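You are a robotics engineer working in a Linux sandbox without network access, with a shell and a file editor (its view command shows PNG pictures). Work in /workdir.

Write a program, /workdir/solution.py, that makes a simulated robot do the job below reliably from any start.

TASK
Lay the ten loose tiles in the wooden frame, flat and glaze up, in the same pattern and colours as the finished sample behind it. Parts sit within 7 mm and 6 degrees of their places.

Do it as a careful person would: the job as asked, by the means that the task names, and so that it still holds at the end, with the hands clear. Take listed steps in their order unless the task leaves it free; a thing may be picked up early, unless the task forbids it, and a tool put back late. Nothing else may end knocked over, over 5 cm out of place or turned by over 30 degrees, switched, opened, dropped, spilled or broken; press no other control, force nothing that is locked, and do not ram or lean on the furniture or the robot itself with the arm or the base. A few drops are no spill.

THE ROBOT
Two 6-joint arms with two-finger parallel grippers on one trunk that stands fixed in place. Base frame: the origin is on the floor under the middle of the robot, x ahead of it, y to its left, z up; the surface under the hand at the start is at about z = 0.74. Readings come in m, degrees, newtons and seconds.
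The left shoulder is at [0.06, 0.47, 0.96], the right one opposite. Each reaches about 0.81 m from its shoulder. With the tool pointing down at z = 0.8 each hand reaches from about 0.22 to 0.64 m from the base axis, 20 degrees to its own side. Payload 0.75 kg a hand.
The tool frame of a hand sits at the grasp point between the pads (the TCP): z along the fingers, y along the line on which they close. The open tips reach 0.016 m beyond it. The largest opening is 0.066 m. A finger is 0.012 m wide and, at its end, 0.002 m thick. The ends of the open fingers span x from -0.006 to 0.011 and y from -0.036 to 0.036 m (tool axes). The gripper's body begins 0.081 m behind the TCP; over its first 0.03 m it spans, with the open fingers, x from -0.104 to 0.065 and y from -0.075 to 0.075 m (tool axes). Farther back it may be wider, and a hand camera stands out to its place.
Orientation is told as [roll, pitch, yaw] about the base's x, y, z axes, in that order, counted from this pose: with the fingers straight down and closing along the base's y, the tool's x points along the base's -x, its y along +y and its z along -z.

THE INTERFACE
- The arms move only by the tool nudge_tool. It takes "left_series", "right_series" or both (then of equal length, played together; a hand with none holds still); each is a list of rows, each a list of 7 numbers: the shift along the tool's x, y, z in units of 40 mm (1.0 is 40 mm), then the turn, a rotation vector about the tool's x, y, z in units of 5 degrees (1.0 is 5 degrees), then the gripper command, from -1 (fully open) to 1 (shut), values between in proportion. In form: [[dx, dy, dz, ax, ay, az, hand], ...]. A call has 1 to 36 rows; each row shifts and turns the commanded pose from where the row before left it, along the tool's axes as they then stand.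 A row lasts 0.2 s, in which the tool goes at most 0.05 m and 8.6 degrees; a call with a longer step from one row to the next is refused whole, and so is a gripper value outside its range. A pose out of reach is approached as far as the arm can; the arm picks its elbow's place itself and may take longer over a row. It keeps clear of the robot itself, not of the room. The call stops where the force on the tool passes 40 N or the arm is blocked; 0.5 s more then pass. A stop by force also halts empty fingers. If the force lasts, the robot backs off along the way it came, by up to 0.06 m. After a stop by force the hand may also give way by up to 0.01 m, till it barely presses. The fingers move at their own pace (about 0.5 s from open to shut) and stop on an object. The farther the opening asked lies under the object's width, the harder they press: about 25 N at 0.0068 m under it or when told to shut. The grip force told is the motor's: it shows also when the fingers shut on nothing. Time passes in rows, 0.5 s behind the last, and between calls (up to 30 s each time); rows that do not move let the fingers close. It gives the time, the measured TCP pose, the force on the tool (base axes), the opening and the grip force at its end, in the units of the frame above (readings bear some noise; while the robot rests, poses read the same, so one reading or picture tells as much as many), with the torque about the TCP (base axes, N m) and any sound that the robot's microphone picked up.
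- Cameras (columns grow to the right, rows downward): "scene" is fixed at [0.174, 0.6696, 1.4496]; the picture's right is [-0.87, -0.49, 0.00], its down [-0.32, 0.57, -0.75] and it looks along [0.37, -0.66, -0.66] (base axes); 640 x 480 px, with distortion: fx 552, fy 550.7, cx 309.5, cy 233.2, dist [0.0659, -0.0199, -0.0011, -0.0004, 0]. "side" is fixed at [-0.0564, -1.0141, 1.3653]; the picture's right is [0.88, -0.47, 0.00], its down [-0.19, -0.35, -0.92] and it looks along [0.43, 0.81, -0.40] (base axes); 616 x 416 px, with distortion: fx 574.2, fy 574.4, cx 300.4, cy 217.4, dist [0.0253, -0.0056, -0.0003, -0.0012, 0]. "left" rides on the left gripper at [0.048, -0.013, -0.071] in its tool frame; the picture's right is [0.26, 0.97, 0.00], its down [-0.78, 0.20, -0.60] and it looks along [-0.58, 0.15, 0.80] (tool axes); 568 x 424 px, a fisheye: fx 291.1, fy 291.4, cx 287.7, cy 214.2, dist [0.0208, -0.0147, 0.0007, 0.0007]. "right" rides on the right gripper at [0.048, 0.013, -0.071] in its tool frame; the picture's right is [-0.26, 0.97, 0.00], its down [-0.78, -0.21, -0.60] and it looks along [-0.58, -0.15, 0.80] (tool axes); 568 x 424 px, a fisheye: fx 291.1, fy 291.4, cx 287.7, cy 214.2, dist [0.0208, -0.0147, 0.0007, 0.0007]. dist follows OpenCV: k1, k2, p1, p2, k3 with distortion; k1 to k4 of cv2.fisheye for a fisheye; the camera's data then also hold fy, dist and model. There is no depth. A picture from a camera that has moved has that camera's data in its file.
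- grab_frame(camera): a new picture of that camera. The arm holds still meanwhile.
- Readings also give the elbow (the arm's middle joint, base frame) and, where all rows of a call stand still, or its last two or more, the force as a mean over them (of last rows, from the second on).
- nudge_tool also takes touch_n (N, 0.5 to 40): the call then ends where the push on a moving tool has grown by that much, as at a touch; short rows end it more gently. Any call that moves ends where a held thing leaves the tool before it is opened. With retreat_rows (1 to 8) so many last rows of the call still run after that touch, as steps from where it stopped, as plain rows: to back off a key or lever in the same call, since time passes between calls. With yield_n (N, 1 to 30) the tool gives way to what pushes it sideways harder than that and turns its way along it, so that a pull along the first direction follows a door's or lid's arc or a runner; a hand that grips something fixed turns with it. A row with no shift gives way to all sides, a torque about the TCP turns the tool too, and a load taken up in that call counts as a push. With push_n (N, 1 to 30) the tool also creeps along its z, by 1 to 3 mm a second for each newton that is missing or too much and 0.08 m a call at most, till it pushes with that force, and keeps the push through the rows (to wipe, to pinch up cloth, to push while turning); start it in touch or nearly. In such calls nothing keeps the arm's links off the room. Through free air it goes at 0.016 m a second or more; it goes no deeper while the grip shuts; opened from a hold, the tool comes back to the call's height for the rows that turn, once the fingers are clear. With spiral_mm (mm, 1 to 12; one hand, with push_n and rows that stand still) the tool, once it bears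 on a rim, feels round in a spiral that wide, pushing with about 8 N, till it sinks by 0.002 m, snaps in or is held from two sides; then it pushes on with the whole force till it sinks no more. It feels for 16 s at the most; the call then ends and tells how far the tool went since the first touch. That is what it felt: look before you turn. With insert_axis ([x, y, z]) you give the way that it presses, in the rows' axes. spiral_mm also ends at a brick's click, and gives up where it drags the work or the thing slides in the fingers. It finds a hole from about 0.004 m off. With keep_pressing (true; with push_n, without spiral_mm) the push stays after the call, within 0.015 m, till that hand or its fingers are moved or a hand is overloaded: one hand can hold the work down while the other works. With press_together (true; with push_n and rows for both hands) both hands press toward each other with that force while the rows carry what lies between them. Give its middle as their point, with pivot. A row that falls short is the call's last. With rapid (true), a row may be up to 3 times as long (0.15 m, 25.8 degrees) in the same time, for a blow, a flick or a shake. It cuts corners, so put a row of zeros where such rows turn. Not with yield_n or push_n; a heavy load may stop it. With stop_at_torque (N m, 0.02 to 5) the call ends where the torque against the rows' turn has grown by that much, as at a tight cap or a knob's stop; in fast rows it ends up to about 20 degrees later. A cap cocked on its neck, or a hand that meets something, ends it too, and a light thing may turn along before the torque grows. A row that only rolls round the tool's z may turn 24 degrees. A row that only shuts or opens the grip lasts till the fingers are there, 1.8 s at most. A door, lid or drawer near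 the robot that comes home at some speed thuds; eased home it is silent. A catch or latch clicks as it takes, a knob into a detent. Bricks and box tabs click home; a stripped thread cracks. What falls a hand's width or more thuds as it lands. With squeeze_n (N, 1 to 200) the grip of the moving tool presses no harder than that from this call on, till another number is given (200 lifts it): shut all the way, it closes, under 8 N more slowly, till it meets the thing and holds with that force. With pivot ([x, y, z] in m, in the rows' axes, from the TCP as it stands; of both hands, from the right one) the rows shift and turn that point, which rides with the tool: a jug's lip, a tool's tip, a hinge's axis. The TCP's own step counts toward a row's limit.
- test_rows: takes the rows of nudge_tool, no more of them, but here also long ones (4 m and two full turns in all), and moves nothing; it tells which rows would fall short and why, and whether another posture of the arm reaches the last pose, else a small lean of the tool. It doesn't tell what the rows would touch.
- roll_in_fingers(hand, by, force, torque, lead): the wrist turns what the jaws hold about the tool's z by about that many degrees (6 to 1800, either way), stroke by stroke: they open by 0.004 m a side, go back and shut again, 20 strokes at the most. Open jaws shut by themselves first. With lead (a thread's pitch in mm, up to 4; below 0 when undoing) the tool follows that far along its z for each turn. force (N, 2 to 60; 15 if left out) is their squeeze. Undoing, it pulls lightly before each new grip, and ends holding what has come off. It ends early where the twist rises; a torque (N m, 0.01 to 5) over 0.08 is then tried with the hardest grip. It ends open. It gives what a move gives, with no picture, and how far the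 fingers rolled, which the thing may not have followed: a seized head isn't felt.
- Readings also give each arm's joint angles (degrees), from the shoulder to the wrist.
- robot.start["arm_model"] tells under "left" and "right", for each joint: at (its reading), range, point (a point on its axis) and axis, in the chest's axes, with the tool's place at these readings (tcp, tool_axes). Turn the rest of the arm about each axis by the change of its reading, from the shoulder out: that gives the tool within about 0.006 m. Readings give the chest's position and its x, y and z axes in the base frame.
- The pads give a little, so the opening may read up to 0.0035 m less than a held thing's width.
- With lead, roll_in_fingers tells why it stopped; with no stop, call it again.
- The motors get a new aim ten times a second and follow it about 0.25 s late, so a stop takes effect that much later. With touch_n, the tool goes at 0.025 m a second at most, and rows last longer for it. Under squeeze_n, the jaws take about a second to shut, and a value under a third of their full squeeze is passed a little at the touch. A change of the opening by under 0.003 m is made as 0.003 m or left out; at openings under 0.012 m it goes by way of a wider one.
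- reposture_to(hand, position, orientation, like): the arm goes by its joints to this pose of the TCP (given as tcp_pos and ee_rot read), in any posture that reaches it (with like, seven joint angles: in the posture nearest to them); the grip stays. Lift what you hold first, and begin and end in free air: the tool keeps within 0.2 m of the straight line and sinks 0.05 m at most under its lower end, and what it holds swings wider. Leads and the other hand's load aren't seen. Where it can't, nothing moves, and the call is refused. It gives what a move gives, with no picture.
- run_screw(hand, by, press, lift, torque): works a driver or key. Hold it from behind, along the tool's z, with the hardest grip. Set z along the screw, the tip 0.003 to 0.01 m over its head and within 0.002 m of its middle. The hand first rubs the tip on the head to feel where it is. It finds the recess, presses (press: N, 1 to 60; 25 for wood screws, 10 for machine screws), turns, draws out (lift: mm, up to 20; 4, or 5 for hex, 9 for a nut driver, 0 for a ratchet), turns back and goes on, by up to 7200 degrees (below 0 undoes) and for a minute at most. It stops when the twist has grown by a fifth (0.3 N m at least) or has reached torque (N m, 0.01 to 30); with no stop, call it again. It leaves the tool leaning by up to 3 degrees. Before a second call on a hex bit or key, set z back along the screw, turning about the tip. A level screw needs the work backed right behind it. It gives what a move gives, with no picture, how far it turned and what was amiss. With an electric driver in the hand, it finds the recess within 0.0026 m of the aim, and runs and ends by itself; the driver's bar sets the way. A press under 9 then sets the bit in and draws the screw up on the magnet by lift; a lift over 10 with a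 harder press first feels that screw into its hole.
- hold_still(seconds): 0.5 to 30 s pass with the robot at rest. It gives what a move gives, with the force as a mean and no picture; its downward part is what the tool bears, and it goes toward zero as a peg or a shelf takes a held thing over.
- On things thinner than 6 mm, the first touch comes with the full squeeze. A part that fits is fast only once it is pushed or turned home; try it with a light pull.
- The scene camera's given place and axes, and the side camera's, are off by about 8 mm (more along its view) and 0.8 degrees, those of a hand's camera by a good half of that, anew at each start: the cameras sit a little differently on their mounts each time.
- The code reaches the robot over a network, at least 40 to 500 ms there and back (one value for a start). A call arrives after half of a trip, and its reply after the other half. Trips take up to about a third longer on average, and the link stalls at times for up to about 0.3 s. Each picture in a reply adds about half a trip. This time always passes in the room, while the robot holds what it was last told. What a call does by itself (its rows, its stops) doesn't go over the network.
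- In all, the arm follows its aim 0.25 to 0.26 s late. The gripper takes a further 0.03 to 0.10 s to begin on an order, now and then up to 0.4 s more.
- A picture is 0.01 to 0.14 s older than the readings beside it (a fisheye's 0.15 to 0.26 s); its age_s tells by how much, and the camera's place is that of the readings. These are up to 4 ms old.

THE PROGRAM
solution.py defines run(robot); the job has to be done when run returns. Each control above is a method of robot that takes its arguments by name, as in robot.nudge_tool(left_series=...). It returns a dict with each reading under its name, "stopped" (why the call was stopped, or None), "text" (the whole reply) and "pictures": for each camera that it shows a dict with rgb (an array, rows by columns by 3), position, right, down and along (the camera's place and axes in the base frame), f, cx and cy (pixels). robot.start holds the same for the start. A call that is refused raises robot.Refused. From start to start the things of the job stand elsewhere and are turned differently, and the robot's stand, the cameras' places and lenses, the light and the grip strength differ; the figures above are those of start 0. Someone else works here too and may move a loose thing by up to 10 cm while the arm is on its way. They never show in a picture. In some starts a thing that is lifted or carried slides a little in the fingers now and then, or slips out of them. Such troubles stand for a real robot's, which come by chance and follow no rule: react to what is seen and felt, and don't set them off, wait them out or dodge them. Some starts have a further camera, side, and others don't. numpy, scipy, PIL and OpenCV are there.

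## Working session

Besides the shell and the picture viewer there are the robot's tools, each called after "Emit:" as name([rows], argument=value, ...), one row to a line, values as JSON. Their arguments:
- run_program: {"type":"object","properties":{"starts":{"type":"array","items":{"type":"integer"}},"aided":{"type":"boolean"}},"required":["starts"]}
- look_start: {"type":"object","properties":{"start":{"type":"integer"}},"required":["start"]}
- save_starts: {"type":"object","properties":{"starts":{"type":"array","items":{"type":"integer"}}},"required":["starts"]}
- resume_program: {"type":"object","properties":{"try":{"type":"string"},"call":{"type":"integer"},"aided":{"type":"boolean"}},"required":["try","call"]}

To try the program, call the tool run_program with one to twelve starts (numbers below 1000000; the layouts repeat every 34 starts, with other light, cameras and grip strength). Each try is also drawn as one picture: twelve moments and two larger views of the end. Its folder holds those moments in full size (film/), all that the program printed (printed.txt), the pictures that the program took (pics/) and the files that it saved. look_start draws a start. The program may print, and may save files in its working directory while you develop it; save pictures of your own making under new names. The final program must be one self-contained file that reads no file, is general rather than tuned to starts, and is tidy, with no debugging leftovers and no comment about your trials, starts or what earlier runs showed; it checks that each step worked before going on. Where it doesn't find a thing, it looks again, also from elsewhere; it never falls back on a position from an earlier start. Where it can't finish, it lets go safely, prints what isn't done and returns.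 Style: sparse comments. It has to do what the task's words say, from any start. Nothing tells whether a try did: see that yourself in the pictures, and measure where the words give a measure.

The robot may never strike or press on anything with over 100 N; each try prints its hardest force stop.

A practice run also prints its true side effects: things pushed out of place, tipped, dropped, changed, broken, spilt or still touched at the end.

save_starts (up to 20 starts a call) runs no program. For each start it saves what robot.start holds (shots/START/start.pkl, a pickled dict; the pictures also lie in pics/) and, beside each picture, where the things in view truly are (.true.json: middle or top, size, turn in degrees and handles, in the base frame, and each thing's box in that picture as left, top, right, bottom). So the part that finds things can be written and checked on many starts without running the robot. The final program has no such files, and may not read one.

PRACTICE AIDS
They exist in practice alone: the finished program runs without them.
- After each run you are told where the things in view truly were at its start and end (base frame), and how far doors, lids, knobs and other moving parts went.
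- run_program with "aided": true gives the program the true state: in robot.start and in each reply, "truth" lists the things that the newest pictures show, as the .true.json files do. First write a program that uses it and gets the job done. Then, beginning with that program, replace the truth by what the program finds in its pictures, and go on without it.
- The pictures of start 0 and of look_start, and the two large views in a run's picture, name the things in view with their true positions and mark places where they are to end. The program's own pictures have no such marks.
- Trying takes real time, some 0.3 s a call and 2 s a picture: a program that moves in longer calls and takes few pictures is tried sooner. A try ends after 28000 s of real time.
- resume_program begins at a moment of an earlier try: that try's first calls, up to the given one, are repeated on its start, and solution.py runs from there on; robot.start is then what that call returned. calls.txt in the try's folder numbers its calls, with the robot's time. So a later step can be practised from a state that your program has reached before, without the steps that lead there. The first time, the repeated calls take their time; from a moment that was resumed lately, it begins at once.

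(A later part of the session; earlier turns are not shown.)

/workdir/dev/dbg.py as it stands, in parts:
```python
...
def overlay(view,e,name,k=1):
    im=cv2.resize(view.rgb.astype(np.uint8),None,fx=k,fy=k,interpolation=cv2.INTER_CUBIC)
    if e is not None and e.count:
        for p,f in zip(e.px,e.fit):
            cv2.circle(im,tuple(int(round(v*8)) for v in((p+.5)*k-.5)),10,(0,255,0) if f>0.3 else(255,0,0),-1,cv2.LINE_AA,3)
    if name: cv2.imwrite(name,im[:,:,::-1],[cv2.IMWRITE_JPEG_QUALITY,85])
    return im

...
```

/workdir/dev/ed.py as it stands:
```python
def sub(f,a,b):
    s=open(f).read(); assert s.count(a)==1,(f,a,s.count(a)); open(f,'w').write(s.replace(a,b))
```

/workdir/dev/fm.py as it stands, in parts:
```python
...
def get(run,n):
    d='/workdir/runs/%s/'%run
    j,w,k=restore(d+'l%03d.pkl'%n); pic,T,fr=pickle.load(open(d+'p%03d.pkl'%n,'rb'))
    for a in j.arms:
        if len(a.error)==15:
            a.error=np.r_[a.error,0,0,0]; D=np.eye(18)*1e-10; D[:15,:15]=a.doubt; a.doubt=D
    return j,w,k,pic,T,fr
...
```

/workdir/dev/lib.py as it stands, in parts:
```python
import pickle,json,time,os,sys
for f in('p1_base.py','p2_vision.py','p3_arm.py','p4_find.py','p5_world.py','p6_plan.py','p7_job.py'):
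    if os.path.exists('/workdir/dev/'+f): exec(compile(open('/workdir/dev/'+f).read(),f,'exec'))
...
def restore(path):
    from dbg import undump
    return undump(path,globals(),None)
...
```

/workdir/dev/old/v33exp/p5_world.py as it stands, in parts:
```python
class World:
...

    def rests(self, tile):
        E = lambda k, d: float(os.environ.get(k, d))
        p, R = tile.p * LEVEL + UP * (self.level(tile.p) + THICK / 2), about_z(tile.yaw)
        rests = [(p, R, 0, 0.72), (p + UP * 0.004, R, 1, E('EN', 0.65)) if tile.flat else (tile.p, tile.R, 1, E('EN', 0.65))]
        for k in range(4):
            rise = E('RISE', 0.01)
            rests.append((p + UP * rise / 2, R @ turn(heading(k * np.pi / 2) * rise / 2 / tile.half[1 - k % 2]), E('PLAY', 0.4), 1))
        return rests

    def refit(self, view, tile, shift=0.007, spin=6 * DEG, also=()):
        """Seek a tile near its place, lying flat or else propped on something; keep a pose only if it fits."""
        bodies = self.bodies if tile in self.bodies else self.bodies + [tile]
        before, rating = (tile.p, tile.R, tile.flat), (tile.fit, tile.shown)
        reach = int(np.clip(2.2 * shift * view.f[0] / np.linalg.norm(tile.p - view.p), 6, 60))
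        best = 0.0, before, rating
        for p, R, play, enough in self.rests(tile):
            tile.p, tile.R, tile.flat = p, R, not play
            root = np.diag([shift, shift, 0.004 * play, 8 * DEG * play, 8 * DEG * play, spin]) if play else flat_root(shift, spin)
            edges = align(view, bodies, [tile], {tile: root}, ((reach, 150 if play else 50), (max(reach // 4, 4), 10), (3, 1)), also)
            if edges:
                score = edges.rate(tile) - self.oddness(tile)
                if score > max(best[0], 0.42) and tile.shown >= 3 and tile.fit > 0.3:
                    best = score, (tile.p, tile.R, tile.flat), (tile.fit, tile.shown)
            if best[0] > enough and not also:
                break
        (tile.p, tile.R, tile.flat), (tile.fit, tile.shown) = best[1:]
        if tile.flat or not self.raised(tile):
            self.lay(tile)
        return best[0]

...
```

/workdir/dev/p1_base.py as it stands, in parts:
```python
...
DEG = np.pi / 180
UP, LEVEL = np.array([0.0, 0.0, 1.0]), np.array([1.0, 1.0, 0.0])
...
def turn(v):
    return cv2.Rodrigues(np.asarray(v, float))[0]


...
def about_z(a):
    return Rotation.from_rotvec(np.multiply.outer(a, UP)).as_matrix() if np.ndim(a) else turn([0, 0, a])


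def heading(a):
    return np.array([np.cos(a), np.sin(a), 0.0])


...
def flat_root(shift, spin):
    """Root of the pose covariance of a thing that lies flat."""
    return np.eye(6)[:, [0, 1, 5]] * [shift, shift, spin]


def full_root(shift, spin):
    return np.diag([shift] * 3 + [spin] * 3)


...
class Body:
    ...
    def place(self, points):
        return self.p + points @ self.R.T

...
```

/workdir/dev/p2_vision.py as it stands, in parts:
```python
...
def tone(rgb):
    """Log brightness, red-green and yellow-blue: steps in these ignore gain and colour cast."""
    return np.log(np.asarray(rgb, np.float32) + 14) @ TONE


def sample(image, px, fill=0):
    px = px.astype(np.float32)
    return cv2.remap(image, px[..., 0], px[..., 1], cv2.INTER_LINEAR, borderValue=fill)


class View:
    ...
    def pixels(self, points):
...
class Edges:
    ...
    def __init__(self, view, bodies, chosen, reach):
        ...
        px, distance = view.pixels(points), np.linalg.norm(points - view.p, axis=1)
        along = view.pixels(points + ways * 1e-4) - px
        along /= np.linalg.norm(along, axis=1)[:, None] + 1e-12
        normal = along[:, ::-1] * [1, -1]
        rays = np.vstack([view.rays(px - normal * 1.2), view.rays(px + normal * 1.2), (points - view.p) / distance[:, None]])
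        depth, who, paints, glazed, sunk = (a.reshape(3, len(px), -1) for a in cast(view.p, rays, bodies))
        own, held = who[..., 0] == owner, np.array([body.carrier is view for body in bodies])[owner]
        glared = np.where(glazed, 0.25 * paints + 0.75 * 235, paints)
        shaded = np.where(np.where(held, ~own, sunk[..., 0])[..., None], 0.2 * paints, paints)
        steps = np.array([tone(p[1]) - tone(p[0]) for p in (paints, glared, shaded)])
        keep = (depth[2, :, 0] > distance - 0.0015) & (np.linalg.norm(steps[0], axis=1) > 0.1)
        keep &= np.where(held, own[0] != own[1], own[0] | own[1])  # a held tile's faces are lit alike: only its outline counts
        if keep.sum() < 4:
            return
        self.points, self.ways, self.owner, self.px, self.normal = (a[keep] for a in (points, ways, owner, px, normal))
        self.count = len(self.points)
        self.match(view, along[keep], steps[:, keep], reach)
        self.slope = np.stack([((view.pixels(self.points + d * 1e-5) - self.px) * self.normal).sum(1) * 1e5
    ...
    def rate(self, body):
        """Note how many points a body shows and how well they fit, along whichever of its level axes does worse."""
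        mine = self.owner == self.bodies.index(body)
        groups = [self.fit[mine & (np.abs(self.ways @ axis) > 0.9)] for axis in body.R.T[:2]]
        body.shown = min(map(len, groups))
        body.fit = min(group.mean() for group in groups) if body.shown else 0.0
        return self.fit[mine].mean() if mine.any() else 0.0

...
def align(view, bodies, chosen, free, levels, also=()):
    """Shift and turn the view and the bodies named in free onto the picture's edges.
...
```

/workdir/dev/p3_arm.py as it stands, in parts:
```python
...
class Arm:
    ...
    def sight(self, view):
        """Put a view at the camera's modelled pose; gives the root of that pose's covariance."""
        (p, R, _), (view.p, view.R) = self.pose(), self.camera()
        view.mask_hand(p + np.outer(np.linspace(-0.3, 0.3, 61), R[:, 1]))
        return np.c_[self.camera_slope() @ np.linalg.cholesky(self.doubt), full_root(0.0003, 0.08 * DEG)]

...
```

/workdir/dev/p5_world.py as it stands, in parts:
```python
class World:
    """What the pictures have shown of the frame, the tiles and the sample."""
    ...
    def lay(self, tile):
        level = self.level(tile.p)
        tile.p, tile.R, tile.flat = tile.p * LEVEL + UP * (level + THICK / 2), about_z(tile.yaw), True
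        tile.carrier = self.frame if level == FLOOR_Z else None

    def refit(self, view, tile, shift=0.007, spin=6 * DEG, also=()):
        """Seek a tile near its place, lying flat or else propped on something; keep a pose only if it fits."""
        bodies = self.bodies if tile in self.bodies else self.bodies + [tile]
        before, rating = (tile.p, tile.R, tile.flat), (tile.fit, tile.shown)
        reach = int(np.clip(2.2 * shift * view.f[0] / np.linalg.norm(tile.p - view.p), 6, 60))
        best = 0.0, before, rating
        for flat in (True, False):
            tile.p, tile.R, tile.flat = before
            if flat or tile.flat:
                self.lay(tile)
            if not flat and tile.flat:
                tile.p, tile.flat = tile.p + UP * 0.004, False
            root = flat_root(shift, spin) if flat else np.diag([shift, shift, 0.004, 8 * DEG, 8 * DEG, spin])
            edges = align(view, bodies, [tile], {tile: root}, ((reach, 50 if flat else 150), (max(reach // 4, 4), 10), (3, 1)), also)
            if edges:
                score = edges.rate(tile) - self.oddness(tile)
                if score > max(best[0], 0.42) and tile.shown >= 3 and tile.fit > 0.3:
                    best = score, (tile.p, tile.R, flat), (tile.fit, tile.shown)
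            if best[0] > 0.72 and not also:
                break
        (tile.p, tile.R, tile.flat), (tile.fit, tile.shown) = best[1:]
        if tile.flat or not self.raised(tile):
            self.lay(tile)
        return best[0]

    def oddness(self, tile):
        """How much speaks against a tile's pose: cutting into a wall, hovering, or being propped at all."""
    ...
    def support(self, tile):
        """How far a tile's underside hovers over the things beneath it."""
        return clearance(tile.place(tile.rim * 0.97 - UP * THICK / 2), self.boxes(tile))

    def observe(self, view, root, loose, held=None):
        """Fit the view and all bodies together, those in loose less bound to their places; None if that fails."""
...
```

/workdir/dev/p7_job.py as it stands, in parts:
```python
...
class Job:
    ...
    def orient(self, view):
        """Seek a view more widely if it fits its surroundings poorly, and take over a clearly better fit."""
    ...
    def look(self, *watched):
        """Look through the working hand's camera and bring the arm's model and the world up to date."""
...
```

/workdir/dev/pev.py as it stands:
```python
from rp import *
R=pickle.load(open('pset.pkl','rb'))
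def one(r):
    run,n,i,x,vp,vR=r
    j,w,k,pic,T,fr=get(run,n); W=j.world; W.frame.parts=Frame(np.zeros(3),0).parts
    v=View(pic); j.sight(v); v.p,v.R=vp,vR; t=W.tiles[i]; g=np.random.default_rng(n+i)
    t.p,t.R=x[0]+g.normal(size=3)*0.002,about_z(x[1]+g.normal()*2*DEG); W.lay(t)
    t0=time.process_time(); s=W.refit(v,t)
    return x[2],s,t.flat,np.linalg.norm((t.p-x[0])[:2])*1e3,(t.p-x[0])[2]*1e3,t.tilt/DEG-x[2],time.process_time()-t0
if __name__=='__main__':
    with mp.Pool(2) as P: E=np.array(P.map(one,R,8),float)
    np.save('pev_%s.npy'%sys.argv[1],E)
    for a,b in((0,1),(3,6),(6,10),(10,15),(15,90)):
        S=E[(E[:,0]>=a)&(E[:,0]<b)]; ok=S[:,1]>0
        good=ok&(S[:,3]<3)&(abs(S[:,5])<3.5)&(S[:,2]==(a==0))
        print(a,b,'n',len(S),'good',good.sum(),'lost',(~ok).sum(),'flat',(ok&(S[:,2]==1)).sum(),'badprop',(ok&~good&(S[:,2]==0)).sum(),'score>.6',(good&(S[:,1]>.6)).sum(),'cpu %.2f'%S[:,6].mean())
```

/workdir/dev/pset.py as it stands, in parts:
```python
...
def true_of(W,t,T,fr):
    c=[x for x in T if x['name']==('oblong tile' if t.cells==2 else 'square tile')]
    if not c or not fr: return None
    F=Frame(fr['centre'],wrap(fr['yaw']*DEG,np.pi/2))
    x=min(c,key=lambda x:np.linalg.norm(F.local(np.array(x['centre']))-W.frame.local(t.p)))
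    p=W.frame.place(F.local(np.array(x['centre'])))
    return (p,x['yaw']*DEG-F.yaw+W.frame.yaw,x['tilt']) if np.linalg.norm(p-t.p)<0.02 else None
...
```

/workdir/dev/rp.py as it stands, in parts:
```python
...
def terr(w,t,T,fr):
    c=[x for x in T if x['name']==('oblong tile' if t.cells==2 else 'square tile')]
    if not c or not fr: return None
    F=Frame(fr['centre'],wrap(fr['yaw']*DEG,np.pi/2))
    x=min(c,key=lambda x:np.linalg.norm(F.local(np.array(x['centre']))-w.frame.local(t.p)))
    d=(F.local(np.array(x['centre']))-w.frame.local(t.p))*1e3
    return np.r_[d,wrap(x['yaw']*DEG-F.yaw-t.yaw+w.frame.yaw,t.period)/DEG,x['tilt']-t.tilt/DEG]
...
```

```bash
cd /workdir/dev && sed -n 1,30p rp.py && cat > tmp_e.py <<'E'
from rp import *
from pset import true_of
run='041_start354'
def fitted(n):
    j,w,k,pic,T,fr=get(run,n); W=j.world; v=View(pic); t=W.tiles[6]; t.found=False; j.stirred=[]
    j.orient(v); W.observe(v,j.sight(v),[]); return j,W,v,t,T,fr
V={n:fitted(n) for n in (34,53,55,59,71,73,85,87)}
for a,b in [(53,None),(73,None),(55,None),(34,None),(73,71),(87,85),(55,53),(53,34),(73,34)]:
    j,W,v,t,T,fr=V[a]; also=[]
    if b:
        o=V[b][2]; align(o,W.bodies,W.bodies,{o:full_root(0.002,0.5*DEG)},((8,10),(5,1),(3,1))); also=[o]
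    t.p=W.frame.place(np.array([.0435,.1658,-.007])); t.R=about_z(W.frame.yaw+72*DEG); t.flat=True
    s=W.refit(v,t,also=also); x=true_of(W,t,T,fr)
    print(a,b,'score %.2f fit %.2f'%(s,t.fit),t.flat,'tilt %.1f'%(t.tilt/DEG),np.round((t.p-x[0])*1e3,1),x[2])
E
python tmp_e.py; python tmp_v.py 041_start354 53 56 >/dev/null 2>&1; cat tmp_v.py
```

```text
"""replay looks: rp.py TAG MODE RUNGLOB ; MODE held|all"""
import os; os.environ['OMP_NUM_THREADS']=os.environ['OPENBLAS_NUM_THREADS']='1'
from fm import *
cv2.setNumThreads(1)
import multiprocessing as mp
def terr(w,t,T,fr):
    c=[x for x in T if x['name']==('oblong tile' if t.cells==2 else 'square tile')]
    if not c or not fr: return None
    F=Frame(fr['centre'],wrap(fr['yaw']*DEG,np.pi/2))
    x=min(c,key=lambda x:np.linalg.norm(F.local(np.array(x['centre']))-w.frame.local(t.p)))
    d=(F.local(np.array(x['centre']))-w.frame.local(t.p))*1e3
    return np.r_[d,wrap(x['yaw']*DEG-F.yaw-t.yaw+w.frame.yaw,t.period)/DEG,x['tilt']-t.tilt/DEG]
def one(run):
    out=[]; hold=None
    for f in sorted(glob.glob('/workdir/runs/%s/l[0-9]*.pkl'%run)):
        n=int(f[-7:-4])
        if not os.path.exists(f.replace('/l','/p')): continue
        j=restore(f)[0]
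        if not j.held: hold=None
        if MODE=='held' and not j.held or not j.plan: continue
        j,w,k,pic,T,fr=get(run,n)
        j.picture=lambda c:View(pic); j.world.frame.parts=Frame(np.zeros(3),0).parts
        if j.held and hold is not None and hold[0]==j.world.tiles.index(j.held): j.hold=hold[1]
        if os.environ.get('PERT') and j.held:
            if hold is None: pass
            else: j.hold=restore(f)[0].hold
            g=np.random.default_rng(n); Q=turn([0,g.normal()*5*DEG,0]); ax=j.hold[1][:,0] if abs(j.hold[1][1,0])<0.7 else j.hold[1][:,1]
            j.hold=Q@(j.hold[0]+ax*g.normal()*0.005+j.hold[1][:,2]*g.normal()*0.0015),Q@j.hold[1]
        t0=time.process_time(); up=''
        try: j.look(*w,**k)
53 None score 0.44 fit 0.38 True tilt 0.0 [ 0.5  0.8 -5. ] 13
73 None score 0.43 fit 0.43 True tilt 0.0 [-0.  -1.2 -5. ] 13
55 None score 0.00 fit 0.38 True tilt 0.0 [ 0.5  0.8 -5. ] 13
34 None score 0.50 fit 0.40 True tilt 0.0 [ 1.7  3.3 -5. ] 13
73 71 score 0.44 fit 0.35 True tilt 0.0 [ 0.7  0.5 -5. ] 13
87 85 score 0.44 fit 0.38 True tilt 0.0 [ 0.8  0.7 -5. ] 13
55 53 score 0.00 fit 0.38 True tilt 0.0 [ 0.5  0.8 -5. ] 13
53 34 score 0.44 fit 0.32 True tilt 0.0 [ 0.7  0.9 -5. ] 13
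73 34 score 0.44 fit 0.36 True tilt 0.0 [ 1.2  2.8 -5. ] 13
import glob, cv2, numpy as np, os, sys
d=sys.argv[1]; a,b=int(sys.argv[2]),int(sys.argv[3])
L=[l.split() for l in open(d+'/calls.txt')]
G=[int(l[0]) for l in L if 'grab_frame' in l]
P=[f for f in sorted(glob.glob(d+'/pics/*.png')) if not os.path.basename(f).startswith('000')]
ims=[]
for g,f in list(zip(G,P))[a:b or None]:
    im=cv2.resize(cv2.imread(f)[:300],(256,135)); cv2.putText(im,'%d %s'%(g,f[-9:-4]),(4,130),0,0.5,(0,255,255),2); ims.append(im)
while len(ims)%5: ims.append(np.zeros_like(ims[0]))
cv2.imwrite('/workdir/view/a.png',np.vstack([np.hstack(ims[i:i+5]) for i in range(0,len(ims),5)]))
```

```bash
cd /workdir/dev && cat > tmp_e.py <<'E'
from rp import *
from pset import true_of
from dbg import overlay
run='041_start354'
def fitted(n):
    j,w,k,pic,T,fr=get(run,n); W=j.world; v=View(pic); t=W.tiles[6]; t.found=False; j.stirred=[]
    j.orient(v); W.observe(v,j.sight(v),[]); return j,W,v,t,T,fr
ims=[]
for n in (34,53,55,73):
    j,W,v,t,T,fr=fitted(n); t.p=W.frame.place(np.array([.0435,.1658,-.007])); x=true_of(W,t,T,fr); t.found=True; R=[]
    for a in np.arange(0,360,30)*DEG:
        t.p=x[0]; t.R=turn(heading(a)*13*DEG)@about_z(x[1]); t.flat=False
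        e=align(v,W.bodies,[t],{t:full_root(0.002,3*DEG)},((8,20),(4,10),(3,1)))
        if e: R.append((round(e.rate(t),2),round(W.oddness(t),2),round(a/DEG),round(t.tilt/DEG,1),np.round((t.p-x[0])*1e3,1).tolist(),round(W.support(t)*1e3,1),e))
    R.sort(key=lambda r:-r[0]); print(n,[r[:-1] for r in R[:3]])
    im=overlay(v,R[0][-1],None,2); c=(v.pixels(x[0])*2).astype(int); im=cv2.copyMakeBorder(im,300,300,300,300,0); ims.append(im[c[1]+50:c[1]+550,c[0]:c[0]+600])
cv2.imwrite('/workdir/view/a.png',np.vstack([np.hstack(ims[:2]),np.hstack(ims[2:])])[:,:,::-1])
E
python tmp_e.py
```

```text
34 [(np.float64(0.57), 0.08, 60, np.float64(13.0), [0.7, 1.5, 0.2], np.float64(-1.0)), (np.float64(0.57), 0.08, 90, np.float64(12.8), [0.5, 1.0, 0.4], np.float64(-0.4)), (np.float64(0.54), np.float64(0.13), 150, np.float64(6.0), [-2.2, 1.9, -0.4], np.float64(-4.2))]
53 [(np.float64(0.46), np.float64(0.15), 150, np.float64(6.4), [-2.2, 1.5, -0.2], np.float64(-4.6)), (np.float64(0.43), 0.08, 60, np.float64(13.6), [0.4, 0.8, 0.3], np.float64(-0.9)), (np.float64(0.43), 0.08, 90, np.float64(13.3), [0.3, 0.7, 0.4], np.float64(-0.7))]
55 [(np.float64(0.4), 0.08, 60, np.float64(13.7), [1.4, 0.8, 0.2], np.float64(-0.7)), (np.float64(0.4), 0.08, 90, np.float64(13.7), [1.3, 0.8, 0.2], np.float64(-0.5)), (np.float64(0.37), 0.08, 30, np.float64(12.5), [0.1, 1.3, 0.4], np.float64(-0.0))]
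73 [(np.float64(0.5), 0.08, 60, np.float64(13.2), [0.6, 0.9, 0.1], np.float64(-0.4)), (np.float64(0.5), 0.08, 90, np.float64(13.4), [0.8, 0.4, -0.4], np.float64(-1.5)), (np.float64(0.48), 0.08, 30, np.float64(12.4), [0.6, 1.1, 0.2], np.float64(-0.5))]
```

View /workdir/view/a.png

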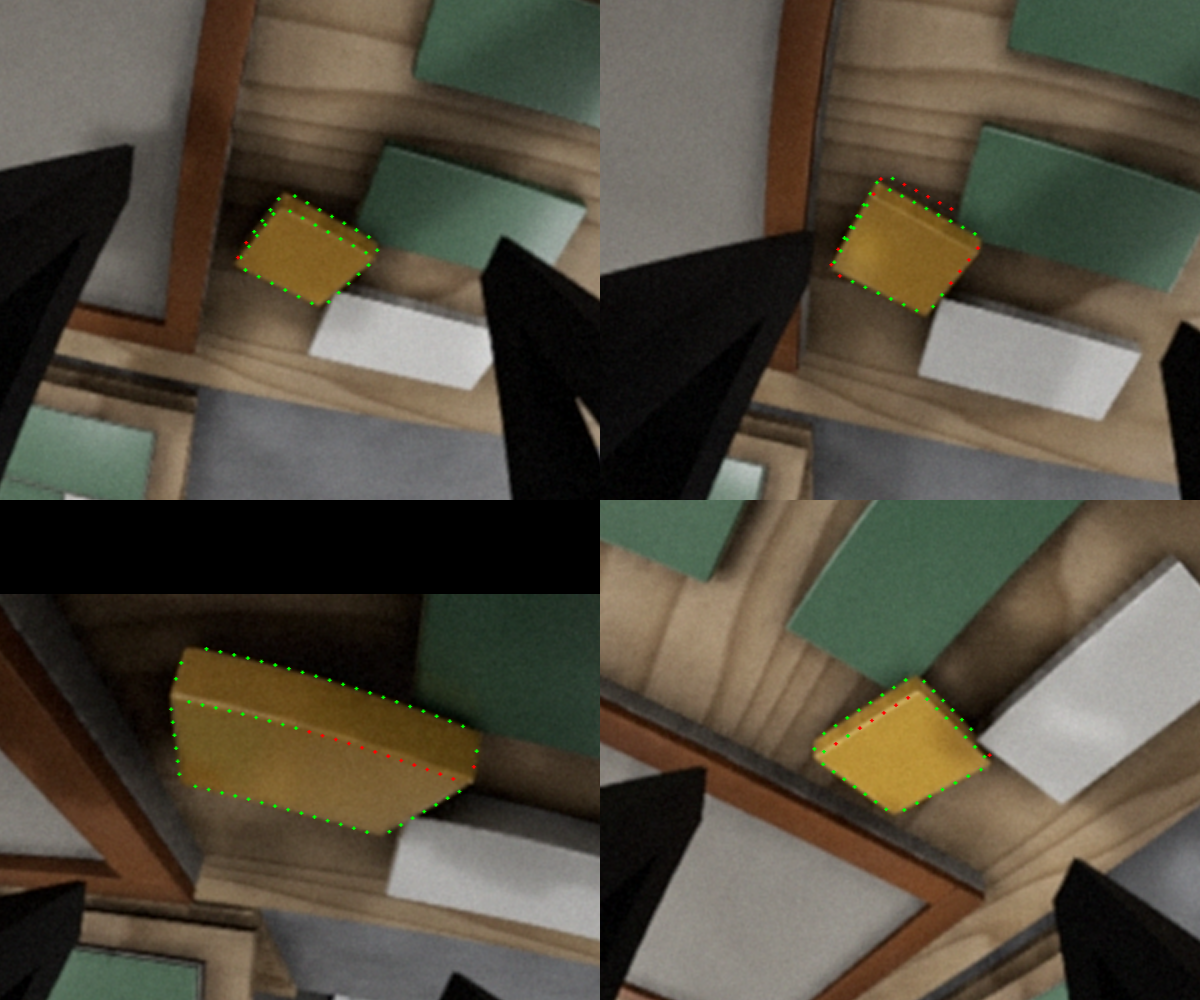

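```bash
cd /workdir/dev && cat fm.py | head -20; python pev.py base; python - <<'E'
from ed import sub
sub('p2_vision.py','''        shaded = np.where(np.where(held, ~own, sunk[..., 0])[..., None], 0.2 * paints, paints)
''','''        propped = np.array([not body.flat for body in bodies])[owner]
        shaded = np.where(np.where(held, ~own, sunk[..., 0] | propped & (who[..., 0] < 0))[..., None], 0.2 * paints, paints)
''')
E
python pev.py sh; python tmp_e.py
```

```text
from lib import *
import glob
def get(run,n):
    d='/workdir/runs/%s/'%run
    j,w,k=restore(d+'l%03d.pkl'%n); pic,T,fr=pickle.load(open(d+'p%03d.pkl'%n,'rb'))
    for a in j.arms:
        if len(a.error)==15:
            a.error=np.r_[a.error,0,0,0]; D=np.eye(18)*1e-10; D[:15,:15]=a.doubt; a.doubt=D
    return j,w,k,pic,T,fr
if __name__=='__main__':
    ims=[]
    for run,n in [('016_start13',47),('016_start2',300),('016_start11',None),('016_start6',None),('016_start3',None),('016_start9',None)]:
        if n is None:
            want={'016_start11':0,'016_start6':0.066,'016_start3':0.058,'016_start9':0}[run]
            for f in sorted(glob.glob('/workdir/runs/%s/l[0-9]*.pkl'%run))[30:]:
                j=restore(f)[0]
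                if abs(j.arm.gap-want)<0.001: n=int(f[-7:-4]); break
        j,w,k,pic,T,fr=get(run,n); v=View(pic); a=j.arm; a.sight(v); p,R,_=a.pose()
        im=(255*(v.rgb/255)**0.5).astype(np.uint8).copy()
        for px in v.pixels(p+hand_points(round(a.gap,3))@R.T): cv2.circle(im,tuple(px.astype(int)),1,(255,0,0),-1)
0 1 n 176 good 163 lost 2 flat 173 badprop 1 score>.6 145 cpu 0.02
3 6 n 93 good 80 lost 0 flat 7 badprop 6 score>.6 78 cpu 0.03
6 10 n 143 good 109 lost 9 flat 12 badprop 13 score>.6 76 cpu 0.03
10 15 n 50 good 35 lost 5 flat 3 badprop 7 score>.6 25 cpu 0.03
15 90 n 20 good 14 lost 3 flat 2 badprop 1 score>.6 11 cpu 0.02
0 1 n 176 good 163 lost 2 flat 173 badprop 1 score>.6 145 cpu 0.02
3 6 n 93 good 80 lost 0 flat 7 badprop 6 score>.6 78 cpu 0.03
6 10 n 143 good 111 lost 8 flat 13 badprop 11 score>.6 81 cpu 0.03
10 15 n 50 good 35 lost 4 flat 3 badprop 8 score>.6 25 cpu 0.03
15 90 n 20 good 14 lost 3 flat 2 badprop 1 score>.6 11 cpu 0.03
34 [(np.float64(0.59), 0.08, 90, np.float64(12.8), [0.5, 1.1, 0.4], np.float64(-0.4)), (np.float64(0.58), 0.08, 60, np.float64(13.0), [0.7, 1.6, 0.4], np.float64(-0.9)), (np.float64(0.57), np.float64(0.13), 150, np.float64(5.5), [-2.3, 2.1, -0.2], np.float64(-4.3))]
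53 [(np.float64(0.55), 0.08, 90, np.float64(13.4), [0.3, 0.7, 0.4], np.float64(-0.7)), (np.float64(0.54), 0.08, 60, np.float64(13.6), [0.4, 0.8, 0.3], np.float64(-0.8)), (np.float64(0.52), 0.08, 30, np.float64(13.5), [0.6, 1.0, 0.1], np.float64(-2.1))]
55 [(np.float64(0.42), 0.08, 60, np.float64(13.7), [1.3, 0.8, 0.2], np.float64(-0.7)), (np.float64(0.4), 0.08, 30, np.float64(12.5), [0.1, 1.3, 0.4], np.float64(0.0)), (np.float64(0.4), 0.08, 90, np.float64(12.6), [-0.1, 1.3, 0.5], np.float64(0.3))]
73 [(np.float64(0.57), 0.08, 60, np.float64(13.2), [0.6, 0.8, 0.1], np.float64(-0.4)), (np.float64(0.57), 0.08, 90, np.float64(13.3), [0.8, 0.5, -0.4], np.float64(-1.5)), (np.float64(0.55), 0.08, 30, np.float64(12.4), [0.5, 1.1, 0.3], np.float64(-0.3))]
```

```bash
cd /workdir/dev && cat > tmp_e.py <<'E'
from rp import *
from pset import true_of
run='041_start354'
def fitted(n):
    j,w,k,pic,T,fr=get(run,n); W=j.world; v=View(pic); t=W.tiles[6]; t.found=False; j.stirred=[]
    j.orient(v); W.observe(v,j.sight(v),[]); return j,W,v,t,T,fr
j,W,v,t,T,fr=fitted(55); t.p=W.frame.place(np.array([.0435,.1658,-.007])); x=true_of(W,t,T,fr); t.found=True
t.p=x[0]; t.R=turn(heading(60*DEG)*13*DEG)@about_z(x[1]); t.flat=False
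e=align(v,W.bodies,[t],{t:full_root(0.002,3*DEG)},((8,20),(4,10),(3,1)))
for i in range(0,e.count,2):
    a,b=(sample(v.rgb,(e.px[i]+s*e.normal[i])[None,None])[0,0] for s in(-3,3))
    print(e.px[i].round(),'fit %.2f score %.2f off %.1f'%(e.fit[i],e.score[i,0],e.offset[i,0]),a.round(),b.round(),(tone(b)-tone(a)).round(2))
E
python tmp_e.py
```

```text
[236.  57.] fit 0.77 score 0.78 off 0.1 [13.  8.  0.] [106.  82.  40.] [0.86 0.01 0.15]
[238.  70.] fit 0.74 score 0.76 off -0.3 [23. 14.  6.] [99. 78. 35.] [ 0.64 -0.05  0.2 ]
[239.  83.] fit 0.76 score 0.83 off 0.5 [54. 42. 29.] [95. 68. 24.] [0.15 0.06 0.44]
[380.  98.] fit 0.55 score 0.61 off -0.4 [117.  92.  52.] [ 9. 10.  7.] [-0.87 -0.19 -0.36]
[368. 105.] fit 0.44 score 0.45 off -0.0 [123.  98.  59.] [6. 4. 1.] [-1.06 -0.05 -0.25]
[357. 112.] fit 0.50 score 0.70 off 1.0 [120.  92.  57.] [119. 114. 112.] [ 0.15 -0.15 -0.38]
[345. 118.] fit 0.45 score 0.53 off -0.5 [114.  91.  55.] [44. 35. 23.] [-0.44 -0.02 -0.12]
[261.  28.] fit 0.35 score 0.40 off -0.6 [90. 66. 24.] [13.  6.  3.] [-0.7   0.02 -0.44]
[274.  32.] fit 0.33 score 0.40 off -0.7 [95. 66. 25.] [11.  5.  1.] [-0.77 -0.04 -0.41]
[288.  35.] fit 0.39 score 0.40 off -0.3 [94. 68. 23.] [12.  6.  3.] [-0.72 -0.   -0.52]
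[302.  39.] fit 0.36 score 0.40 off -0.6 [96. 67. 23.] [8. 6. 4.] [-0.74 -0.16 -0.62]
[315.  43.] fit 0.40 score 0.40 off -0.2 [84. 59. 16.] [4. 3. 1.] [-0.77 -0.17 -0.71]
[329.  47.] fit 0.38 score 0.40 off -0.4 [79. 57. 15.] [3. 1. 0.] [-0.79 -0.14 -0.71]
[342.  51.] fit 0.40 score 0.40 off -0.0 [79. 57. 15.] [6. 4. 2.] [-0.7  -0.12 -0.68]
[356.  56.] fit 0.39 score 0.40 off -0.2 [74. 54. 13.] [5. 4. 0.] [-0.7  -0.15 -0.63]
[369.  61.] fit 0.43 score 0.43 off -0.1 [76. 55. 13.] [ 8. 13.  6.] [-0.52 -0.36 -0.68]
[382.  66.] fit 0.40 score 0.40 off 0.1 [75. 53. 14.] [ 3. 12.  2.] [-0.65 -0.57 -0.59]
[252.  55.] fit 0.39 score 0.40 off 0.2 [110.  83.  34.] [128.  95.  51.] [ 0.11  0.01 -0.15]
[265.  58.] fit 0.37 score 0.40 off 0.4 [106.  82.  34.] [128.  99.  50.] [ 0.12  0.   -0.09]
[279.  61.] fit 0.37 score 0.40 off 0.4 [107.  82.  34.] [118.  90.  44.] [ 0.07  0.01 -0.09]
[292.  65.] fit 0.36 score 0.40 off 0.4 [108.  83.  35.] [128.  96.  47.] [ 0.1   0.02 -0.06]
[305.  68.] fit 0.17 score 0.26 off 1.0 [109.  80.  33.] [114.  85.  40.] [ 0.04 -0.01 -0.06]
[318.  72.] fit 0.07 score 0.09 off 0.8 [111.  83.  38.] [121.  91.  36.] [0.02 0.   0.09]
[332.  76.] fit 0.03 score 0.15 off -2.1 [113.  89.  45.] [109.  81.  34.] [-0.07  0.03  0.13]
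[345.  81.] fit 0.12 score 0.12 off -0.3 [114.  87.  46.] [114.  85.  34.] [-0.05  0.01  0.17]
[358.  85.] fit 0.23 score 0.24 off -0.4 [123.  95.  54.] [110.  80.  33.] [-0.12  0.04  0.2 ]
[371.  90.] fit 0.18 score 0.18 off -0.3 [120.  93.  51.] [106.  80.  29.] [-0.13  0.01  0.24]
[248.  96.] fit 0.93 score 0.94 off 0.1 [81. 65. 50.] [110.  78.  30.] [0.01 0.1  0.47]
[261.  99.] fit 0.78 score 0.78 off -0.1 [98. 80. 59.] [117.  86.  37.] [-0.03  0.07  0.38]
[275. 102.] fit 0.51 score 0.51 off -0.1 [102.  82.  63.] [124.  96.  43.] [0.   0.03 0.36]
[288. 106.] fit 0.53 score 0.53 off -0.1 [85. 72. 53.] [127.  97.  48.] [0.11 0.08 0.31]
[301. 109.] fit 0.40 score 0.40 off -0.0 [77. 61. 44.] [123.  95.  51.] [0.18 0.03 0.22]
[314. 113.] fit 0.40 score 0.40 off 0.0 [77. 64. 45.] [123.  96.  54.] [0.18 0.04 0.19]
[327. 117.] fit 0.38 score 0.40 off 0.4 [72. 59. 43.] [120.  96.  56.] [0.21 0.02 0.18]
[241.  34.] fit 0.37 score 0.40 off -0.5 [27. 18.  8.] [102.  74.  26.] [0.53 0.03 0.34]
[389.  78.] fit 0.93 score 0.99 off 0.4 [82. 61. 17.] [55. 42. 27.] [-0.07 -0.03 -0.45]
```

```bash
cd /workdir/dev && python - <<'E'
from ed import sub
sub('p2_vision.py','''        propped = np.array([not body.flat for body in bodies])[owner]
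        shaded = np.where(np.where(held, ~own, sunk[..., 0] | propped & (who[..., 0] < 0))[..., None], 0.2 * paints, paints)
''','''        propped = np.array([not body.flat for body in bodies])[owner] & (who[:2, :, 0] < 0).any(0)
        shaded = np.where(np.where(held | propped, ~own, sunk[..., 0])[..., None], 0.2 * paints, paints)
''')
E
python pev.py sh; cat > tmp_e.py <<'E'
from rp import *
from pset import true_of
run='041_start354'
def fitted(n):
    j,w,k,pic,T,fr=get(run,n); W=j.world; v=View(pic); t=W.tiles[6]; t.found=False; j.stirred=[]
    j.orient(v); W.observe(v,j.sight(v),[]); return j,W,v,t,T,fr
V={n:fitted(n) for n in (34,36,53,55,59,61,67,71,73,85,87)}
for a,b in [(n,None) for n in V]+[(73,71),(87,85),(55,53),(53,34),(73,34)]:
    j,W,v,t,T,fr=V[a]; also=[]
    if b:
        o=V[b][2]; align(o,W.bodies,W.bodies,{o:full_root(0.002,0.5*DEG)},((8,10),(5,1),(3,1))); also=[o]
    t.p=W.frame.place(np.array([.0435,.1658,-.007])); t.R=about_z(W.frame.yaw+72*DEG); t.flat=True
    s=W.refit(v,t,also=also); x=true_of(W,t,T,fr)
    print(a,b,'score %.2f fit %.2f'%(s,t.fit),t.flat,'tilt %.1f'%(t.tilt/DEG),np.round((t.p-x[0])*1e3,1),x[2])
E
python tmp_e.py
```

```text
0 1 n 176 good 163 lost 2 flat 173 badprop 1 score>.6 145 cpu 0.02
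3 6 n 93 good 80 lost 0 flat 7 badprop 6 score>.6 78 cpu 0.03
6 10 n 143 good 111 lost 8 flat 13 badprop 11 score>.6 81 cpu 0.03
10 15 n 50 good 35 lost 4 flat 3 badprop 8 score>.6 25 cpu 0.03
15 90 n 20 good 14 lost 3 flat 2 badprop 1 score>.6 11 cpu 0.03
34 None score 0.50 fit 0.40 True tilt 0.0 [ 1.7  3.3 -5. ] 13
36 None score 0.49 fit 0.44 False tilt 5.2 [-6.1  2.7  0.8] 13
53 None score 0.46 fit 0.57 False tilt 3.4 [-3.2  1.9  1.3] 13
55 None score 0.00 fit 0.38 True tilt 0.0 [ 0.5  0.8 -5. ] 13
59 None score 0.48 fit 0.40 True tilt 0.0 [ 0.8  0.8 -5. ] 13
61 None score 0.43 fit 0.39 False tilt 4.2 [-4.9  2.4 -0.4] 13
67 None score 0.00 fit 0.37 True tilt 0.0 [ 0.5  0.8 -5. ] 13
71 None score 0.49 fit 0.58 False tilt 3.4 [-3.7  1.8  1.6] 13
73 None score 0.63 fit 0.59 False tilt 12.6 [ 1.   0.1 -1.1] 13
85 None score 0.47 fit 0.60 False tilt 3.3 [-3.   1.8  1. ] 13
87 None score 0.63 fit 0.58 False tilt 12.6 [ 1.1  0.1 -1.1] 13
73 71 score 0.59 fit 0.58 False tilt 13.2 [ 0.8  0.6 -0.2] 13
87 85 score 0.45 fit 0.57 False tilt 4.5 [-2.8  2.2  1.5] 13
55 53 score 0.00 fit 0.38 True tilt 0.0 [ 0.5  0.8 -5. ] 13
53 34 score 0.50 fit 0.57 False tilt 3.8 [-3.9  2.2  2.3] 13
73 34 score 0.62 fit 0.61 False tilt 12.9 [0.5 1.2 0.5] 13
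```

```bash
cd /workdir/dev && python - <<'E'
from ed import sub
sub('p5_world.py','''        for flat in (True, False):
            tile.p, tile.R, tile.flat = before
            if flat or tile.flat:
                self.lay(tile)
            if not flat and tile.flat:
                tile.p, tile.flat = tile.p + UP * 0.004, False
            root = flat_root(shift, spin) if flat else np.diag([shift, shift, 0.004, 8 * DEG, 8 * DEG, spin])
            edges = align(view, bodies, [tile], {tile: root}, ((reach, 50 if flat else 150), (max(reach // 4, 4), 10), (3, 1)), also)
''','''        for tile.p, tile.R, play in self.rests(tile):
            tile.flat = not play
            root = np.diag([shift, shift, 0.004 * play, 8 * DEG * play, 8 * DEG * play, spin]) if play else flat_root(shift, spin)
            edges = align(view, bodies, [tile], {tile: root}, ((reach, 150 if play else 50), (max(reach // 4, 4), 10), (3, 1)), also)
''')
sub('p5_world.py','''best = score, (tile.p, tile.R, flat), (tile.fit, tile.shown)
            if best[0] > 0.72 and not also:
''','''best = score, (tile.p, tile.R, tile.flat), (tile.fit, tile.shown)
            if best[0] > (0.65 if play else np.inf if also else 0.72):
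''')
sub('p5_world.py','''    def refit(self, view, tile, shift''','''    def rests(self, tile):
        """Poses to seek a tile from, and how freely it may tilt from each: flat, off the ground, and propped on each side."""
        propped = None if tile.flat else (tile.p, tile.R)
        self.lay(tile)
        p = tile.p + UP * 0.004
        tilts = [turn(heading(k * np.pi / 2) * 0.004 / tile.half[1 - k % 2]) for k in range(4)]
        return [(tile.p, tile.R, 0), (*(propped or (p, tile.R)), 1)] + [(p, tile.R @ tilt, 0.5) for tilt in tilts]

    def refit(self, view, tile, shift''')
E
python pev.py ms; python tmp_e.py; cat ins.py
```

```text
0 1 n 176 good 162 lost 2 flat 172 badprop 2 score>.6 145 cpu 0.04
3 6 n 93 good 80 lost 0 flat 7 badprop 6 score>.6 78 cpu 0.04
6 10 n 143 good 116 lost 2 flat 11 badprop 14 score>.6 85 cpu 0.05
10 15 n 50 good 38 lost 1 flat 1 badprop 10 score>.6 27 cpu 0.06
15 90 n 20 good 14 lost 2 flat 1 badprop 3 score>.6 11 cpu 0.06
34 None score 0.64 fit 0.67 False tilt 12.2 [ 1.9  1.6 -1.2] 13
36 None score 0.49 fit 0.43 False tilt 5.3 [-6.   2.6  0.7] 13
53 None score 0.55 fit 0.57 False tilt 12.8 [ 0.9  0.6 -0.4] 13
55 None score 0.00 fit 0.38 True tilt 0.0 [ 0.5  0.8 -5. ] 13
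59 None score 0.60 fit 0.64 False tilt 12.1 [ 1.1  0.5 -0.7] 13
61 None score 0.46 fit 0.51 False tilt 13.5 [1.1 0.9 0.2] 13
67 None score 0.47 fit 0.52 False tilt 13.6 [0.5 1.  0.4] 13
71 None score 0.57 fit 0.59 False tilt 12.5 [ 0.3  0.6 -0.2] 13
73 None score 0.63 fit 0.59 False tilt 12.6 [ 1.   0.2 -1. ] 13
85 None score 0.57 fit 0.57 False tilt 13.0 [ 0.8  0.7 -0.3] 13
87 None score 0.63 fit 0.58 False tilt 12.6 [ 1.1  0.1 -1.1] 13
73 71 score 0.59 fit 0.58 False tilt 13.0 [ 0.8  0.6 -0.3] 13
87 85 score 0.59 fit 0.57 False tilt 13.4 [ 1.   0.7 -0.2] 13
55 53 score 0.50 fit 0.53 False tilt 13.8 [1.1 0.9 0.3] 13
53 34 score 0.58 fit 0.61 False tilt 12.9 [0.5 0.8 0.4] 13
73 34 score 0.62 fit 0.61 False tilt 12.9 [0.6 1.1 0.3] 13
"""stereo inspection replay"""
from rp import *
def ins(run):
    out=[]; prev=None
    for f in sorted(glob.glob('/workdir/runs/%s/l[0-9]*.pkl'%run)):
        n=int(f[-7:-4])
        if not os.path.exists(f.replace('/l','/p')): continue
        j,w,k=restore(f)
        if not j.plan or len(j.stirred)<10: prev=None; continue
        j,w,k,pic,T,fr=get(run,n); W=j.world; W.frame.parts=Frame(np.zeros(3),0).parts
        j.picture=lambda c:View(pic)
        try: v=j.look()
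        except Upset: v=None
        if prev is None or v is None: prev=v; continue
        a,prev=prev,None
        align(a,W.bodies,W.bodies,{a:full_root(0.001,0.3*DEG)},((5,1),(3,1)))
        for t in W.tiles:
            if np.abs(W.frame.local(t.p)[:2]).max()>0.11 or not t.found: continue
            e0=terr(W,t,T,fr); true=e0[4]+t.tilt/DEG; was=t.flat
            sc=[]; _o=World.oddness
            def odd(s,tile): r=_o(s,tile); sc.append((tile.flat,r,tile.fit)); return r
            _r=Edges.rate; rs=[]
            def rate(s,b): r=_r(s,b); rs.append(r); return r
            World.oddness=odd; Edges.rate=rate
            s=W.refit(v,t,0.004,3*DEG,a)
            World.oddness=_o; Edges.rate=_r
            out.append(dict(run=run,n=n,col=t.colour,cells=t.cells,true=true,was=was,flat=t.flat,s=s,sc=[r-o[1] for r,o in zip(rs,sc)],e0=e0,e=terr(W,t,T,fr)))
    return out
if __name__=='__main__':
    runs=[r.split('/')[-1] for g in sys.argv[1:] for r in sorted(glob.glob('/workdir/runs/'+g)) if r.split('/')[-1]!='016_start12']
    with mp.Pool(2) as P: R=sum(P.map(ins,runs,1),[])
    P=[r for r in R if r['true']>1.5]; F=[r for r in R if r['true']<=1.5]
    print(len(P),'single',sum(not r['was'] for r in P),'stereo',sum(not r['flat'] for r in P),'| flat',len(F),'single',sum(not r['was'] for r in F),'stereo',sum(not r['flat'] for r in F))
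    d=lambda r:r['sc'][1]-r['sc'][0]
    print('margin P',np.sort([d(r) for r in P])); print('margin F',np.sort([d(r) for r in F])[-12:], 'low s',np.sort([r['s'] for r in R])[:10])
    for r in R:
        if (r['true']>1.5)==r['flat']: print(r['run'],r['n'],r['col'],r['cells'],r['true'],np.array(r['sc']),r['e'])
    for k in('e0','e'): E=np.array([r[k] for r in F]); print(k,np.sqrt((E**2).mean(0)),np.percentile(np.linalg.norm(E[:,:2],axis=1),(50,90,99,100)),np.abs(E[:,3]).max())
```

```bash
cd /workdir/dev && cat > ins4.py <<'E'
"""four-view inspection replay"""
from rp import *
import copy
_rests=World.rests
def ins(run):
    out=[]; views=[]
    for f in sorted(glob.glob('/workdir/runs/%s/l[0-9]*.pkl'%run)):
        n=int(f[-7:-4])
        if not os.path.exists(f.replace('/l','/p')): continue
        j,w,k=restore(f)
        if not j.plan or len(j.stirred)<6: views=[]; continue
        j,w,k,pic,T,fr=get(run,n); W=j.world; tiles=list(j.stirred)
        j.picture=lambda c:View(pic)
        try: v=j.look()
        except Upset: v=None
        if v is None: views=[]; continue
        views.append(v)
        if len(views) not in (4,6): continue
        for a in views[:-1]: align(a,W.bodies,W.bodies,{a:full_root(0.001,0.3*DEG)},((5,1),(3,1)))
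        st=[(t.p,t.R,t.flat,t.carrier) for t in tiles]; row=[[] for t in tiles]
        for m in (2,6):
            World.rests=lambda s,t:_rests(s,t)[:m]
            for t,s in zip(tiles,st): t.p,t.R,t.flat,t.carrier=s
            for t,r in zip(tiles,row):
                s=W.refit(v,t,0.004,3*DEG,views[:-1]); e=terr(W,t,T,fr)
                r+=[e[4]+t.tilt/DEG,s,t.flat,np.linalg.norm(e[:2])]
        World.rests=_rests
        out+=[(run,n,*r) for r in row]
    return out
if __name__=='__main__':
    runs=[r.split('/')[-1] for g in sys.argv[1:] for r in sorted(glob.glob('/workdir/runs/'+g))]
    with mp.Pool(2) as P: R=sum(P.map(ins,runs,1),[])
    A=np.array([r[2:] for r in R],float); P=A[:,0]>1.5
    for o in (0,4): print('propped',P.sum(),'missed',(P&(A[:,o+2]==1)).sum(),'flat',(~P).sum(),'false',(~P&(A[:,o+2]==0)).sum(),'lost',(A[:,o+1]==0).sum(),'err',np.percentile(A[:,o+3],(50,90,99,100)).round(1),'low',(A[:,o+1]<0.65).mean())
    for r in R:
        if (r[2]>1.5)==r[8] or r[4]!=r[8]: print(r[0],r[1],np.round(np.array(r[2:],float),2))
E
time python ins4.py '039_*' '041_*' '040_*'
```

```text
propped 76 missed 1 flat 615 false 2 lost 0 err [0.7 1.3 1.9 3.3] low 0.04630969609261939
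propped 76 missed 0 flat 615 false 2 lost 0 err [0.7 1.3 1.9 3.3] low 0.04486251808972504
039_start303 378 [9.   0.53 1.   0.79 9.   0.65 0.   1.17]
041_start350 337 [0.   0.61 0.   2.33 0.   0.61 0.   2.33]
041_start350 341 [0.   0.59 0.   2.28 0.   0.59 0.   2.28]
real	1m32.427s
user	3m1.053s
sys	0m0.471s
```

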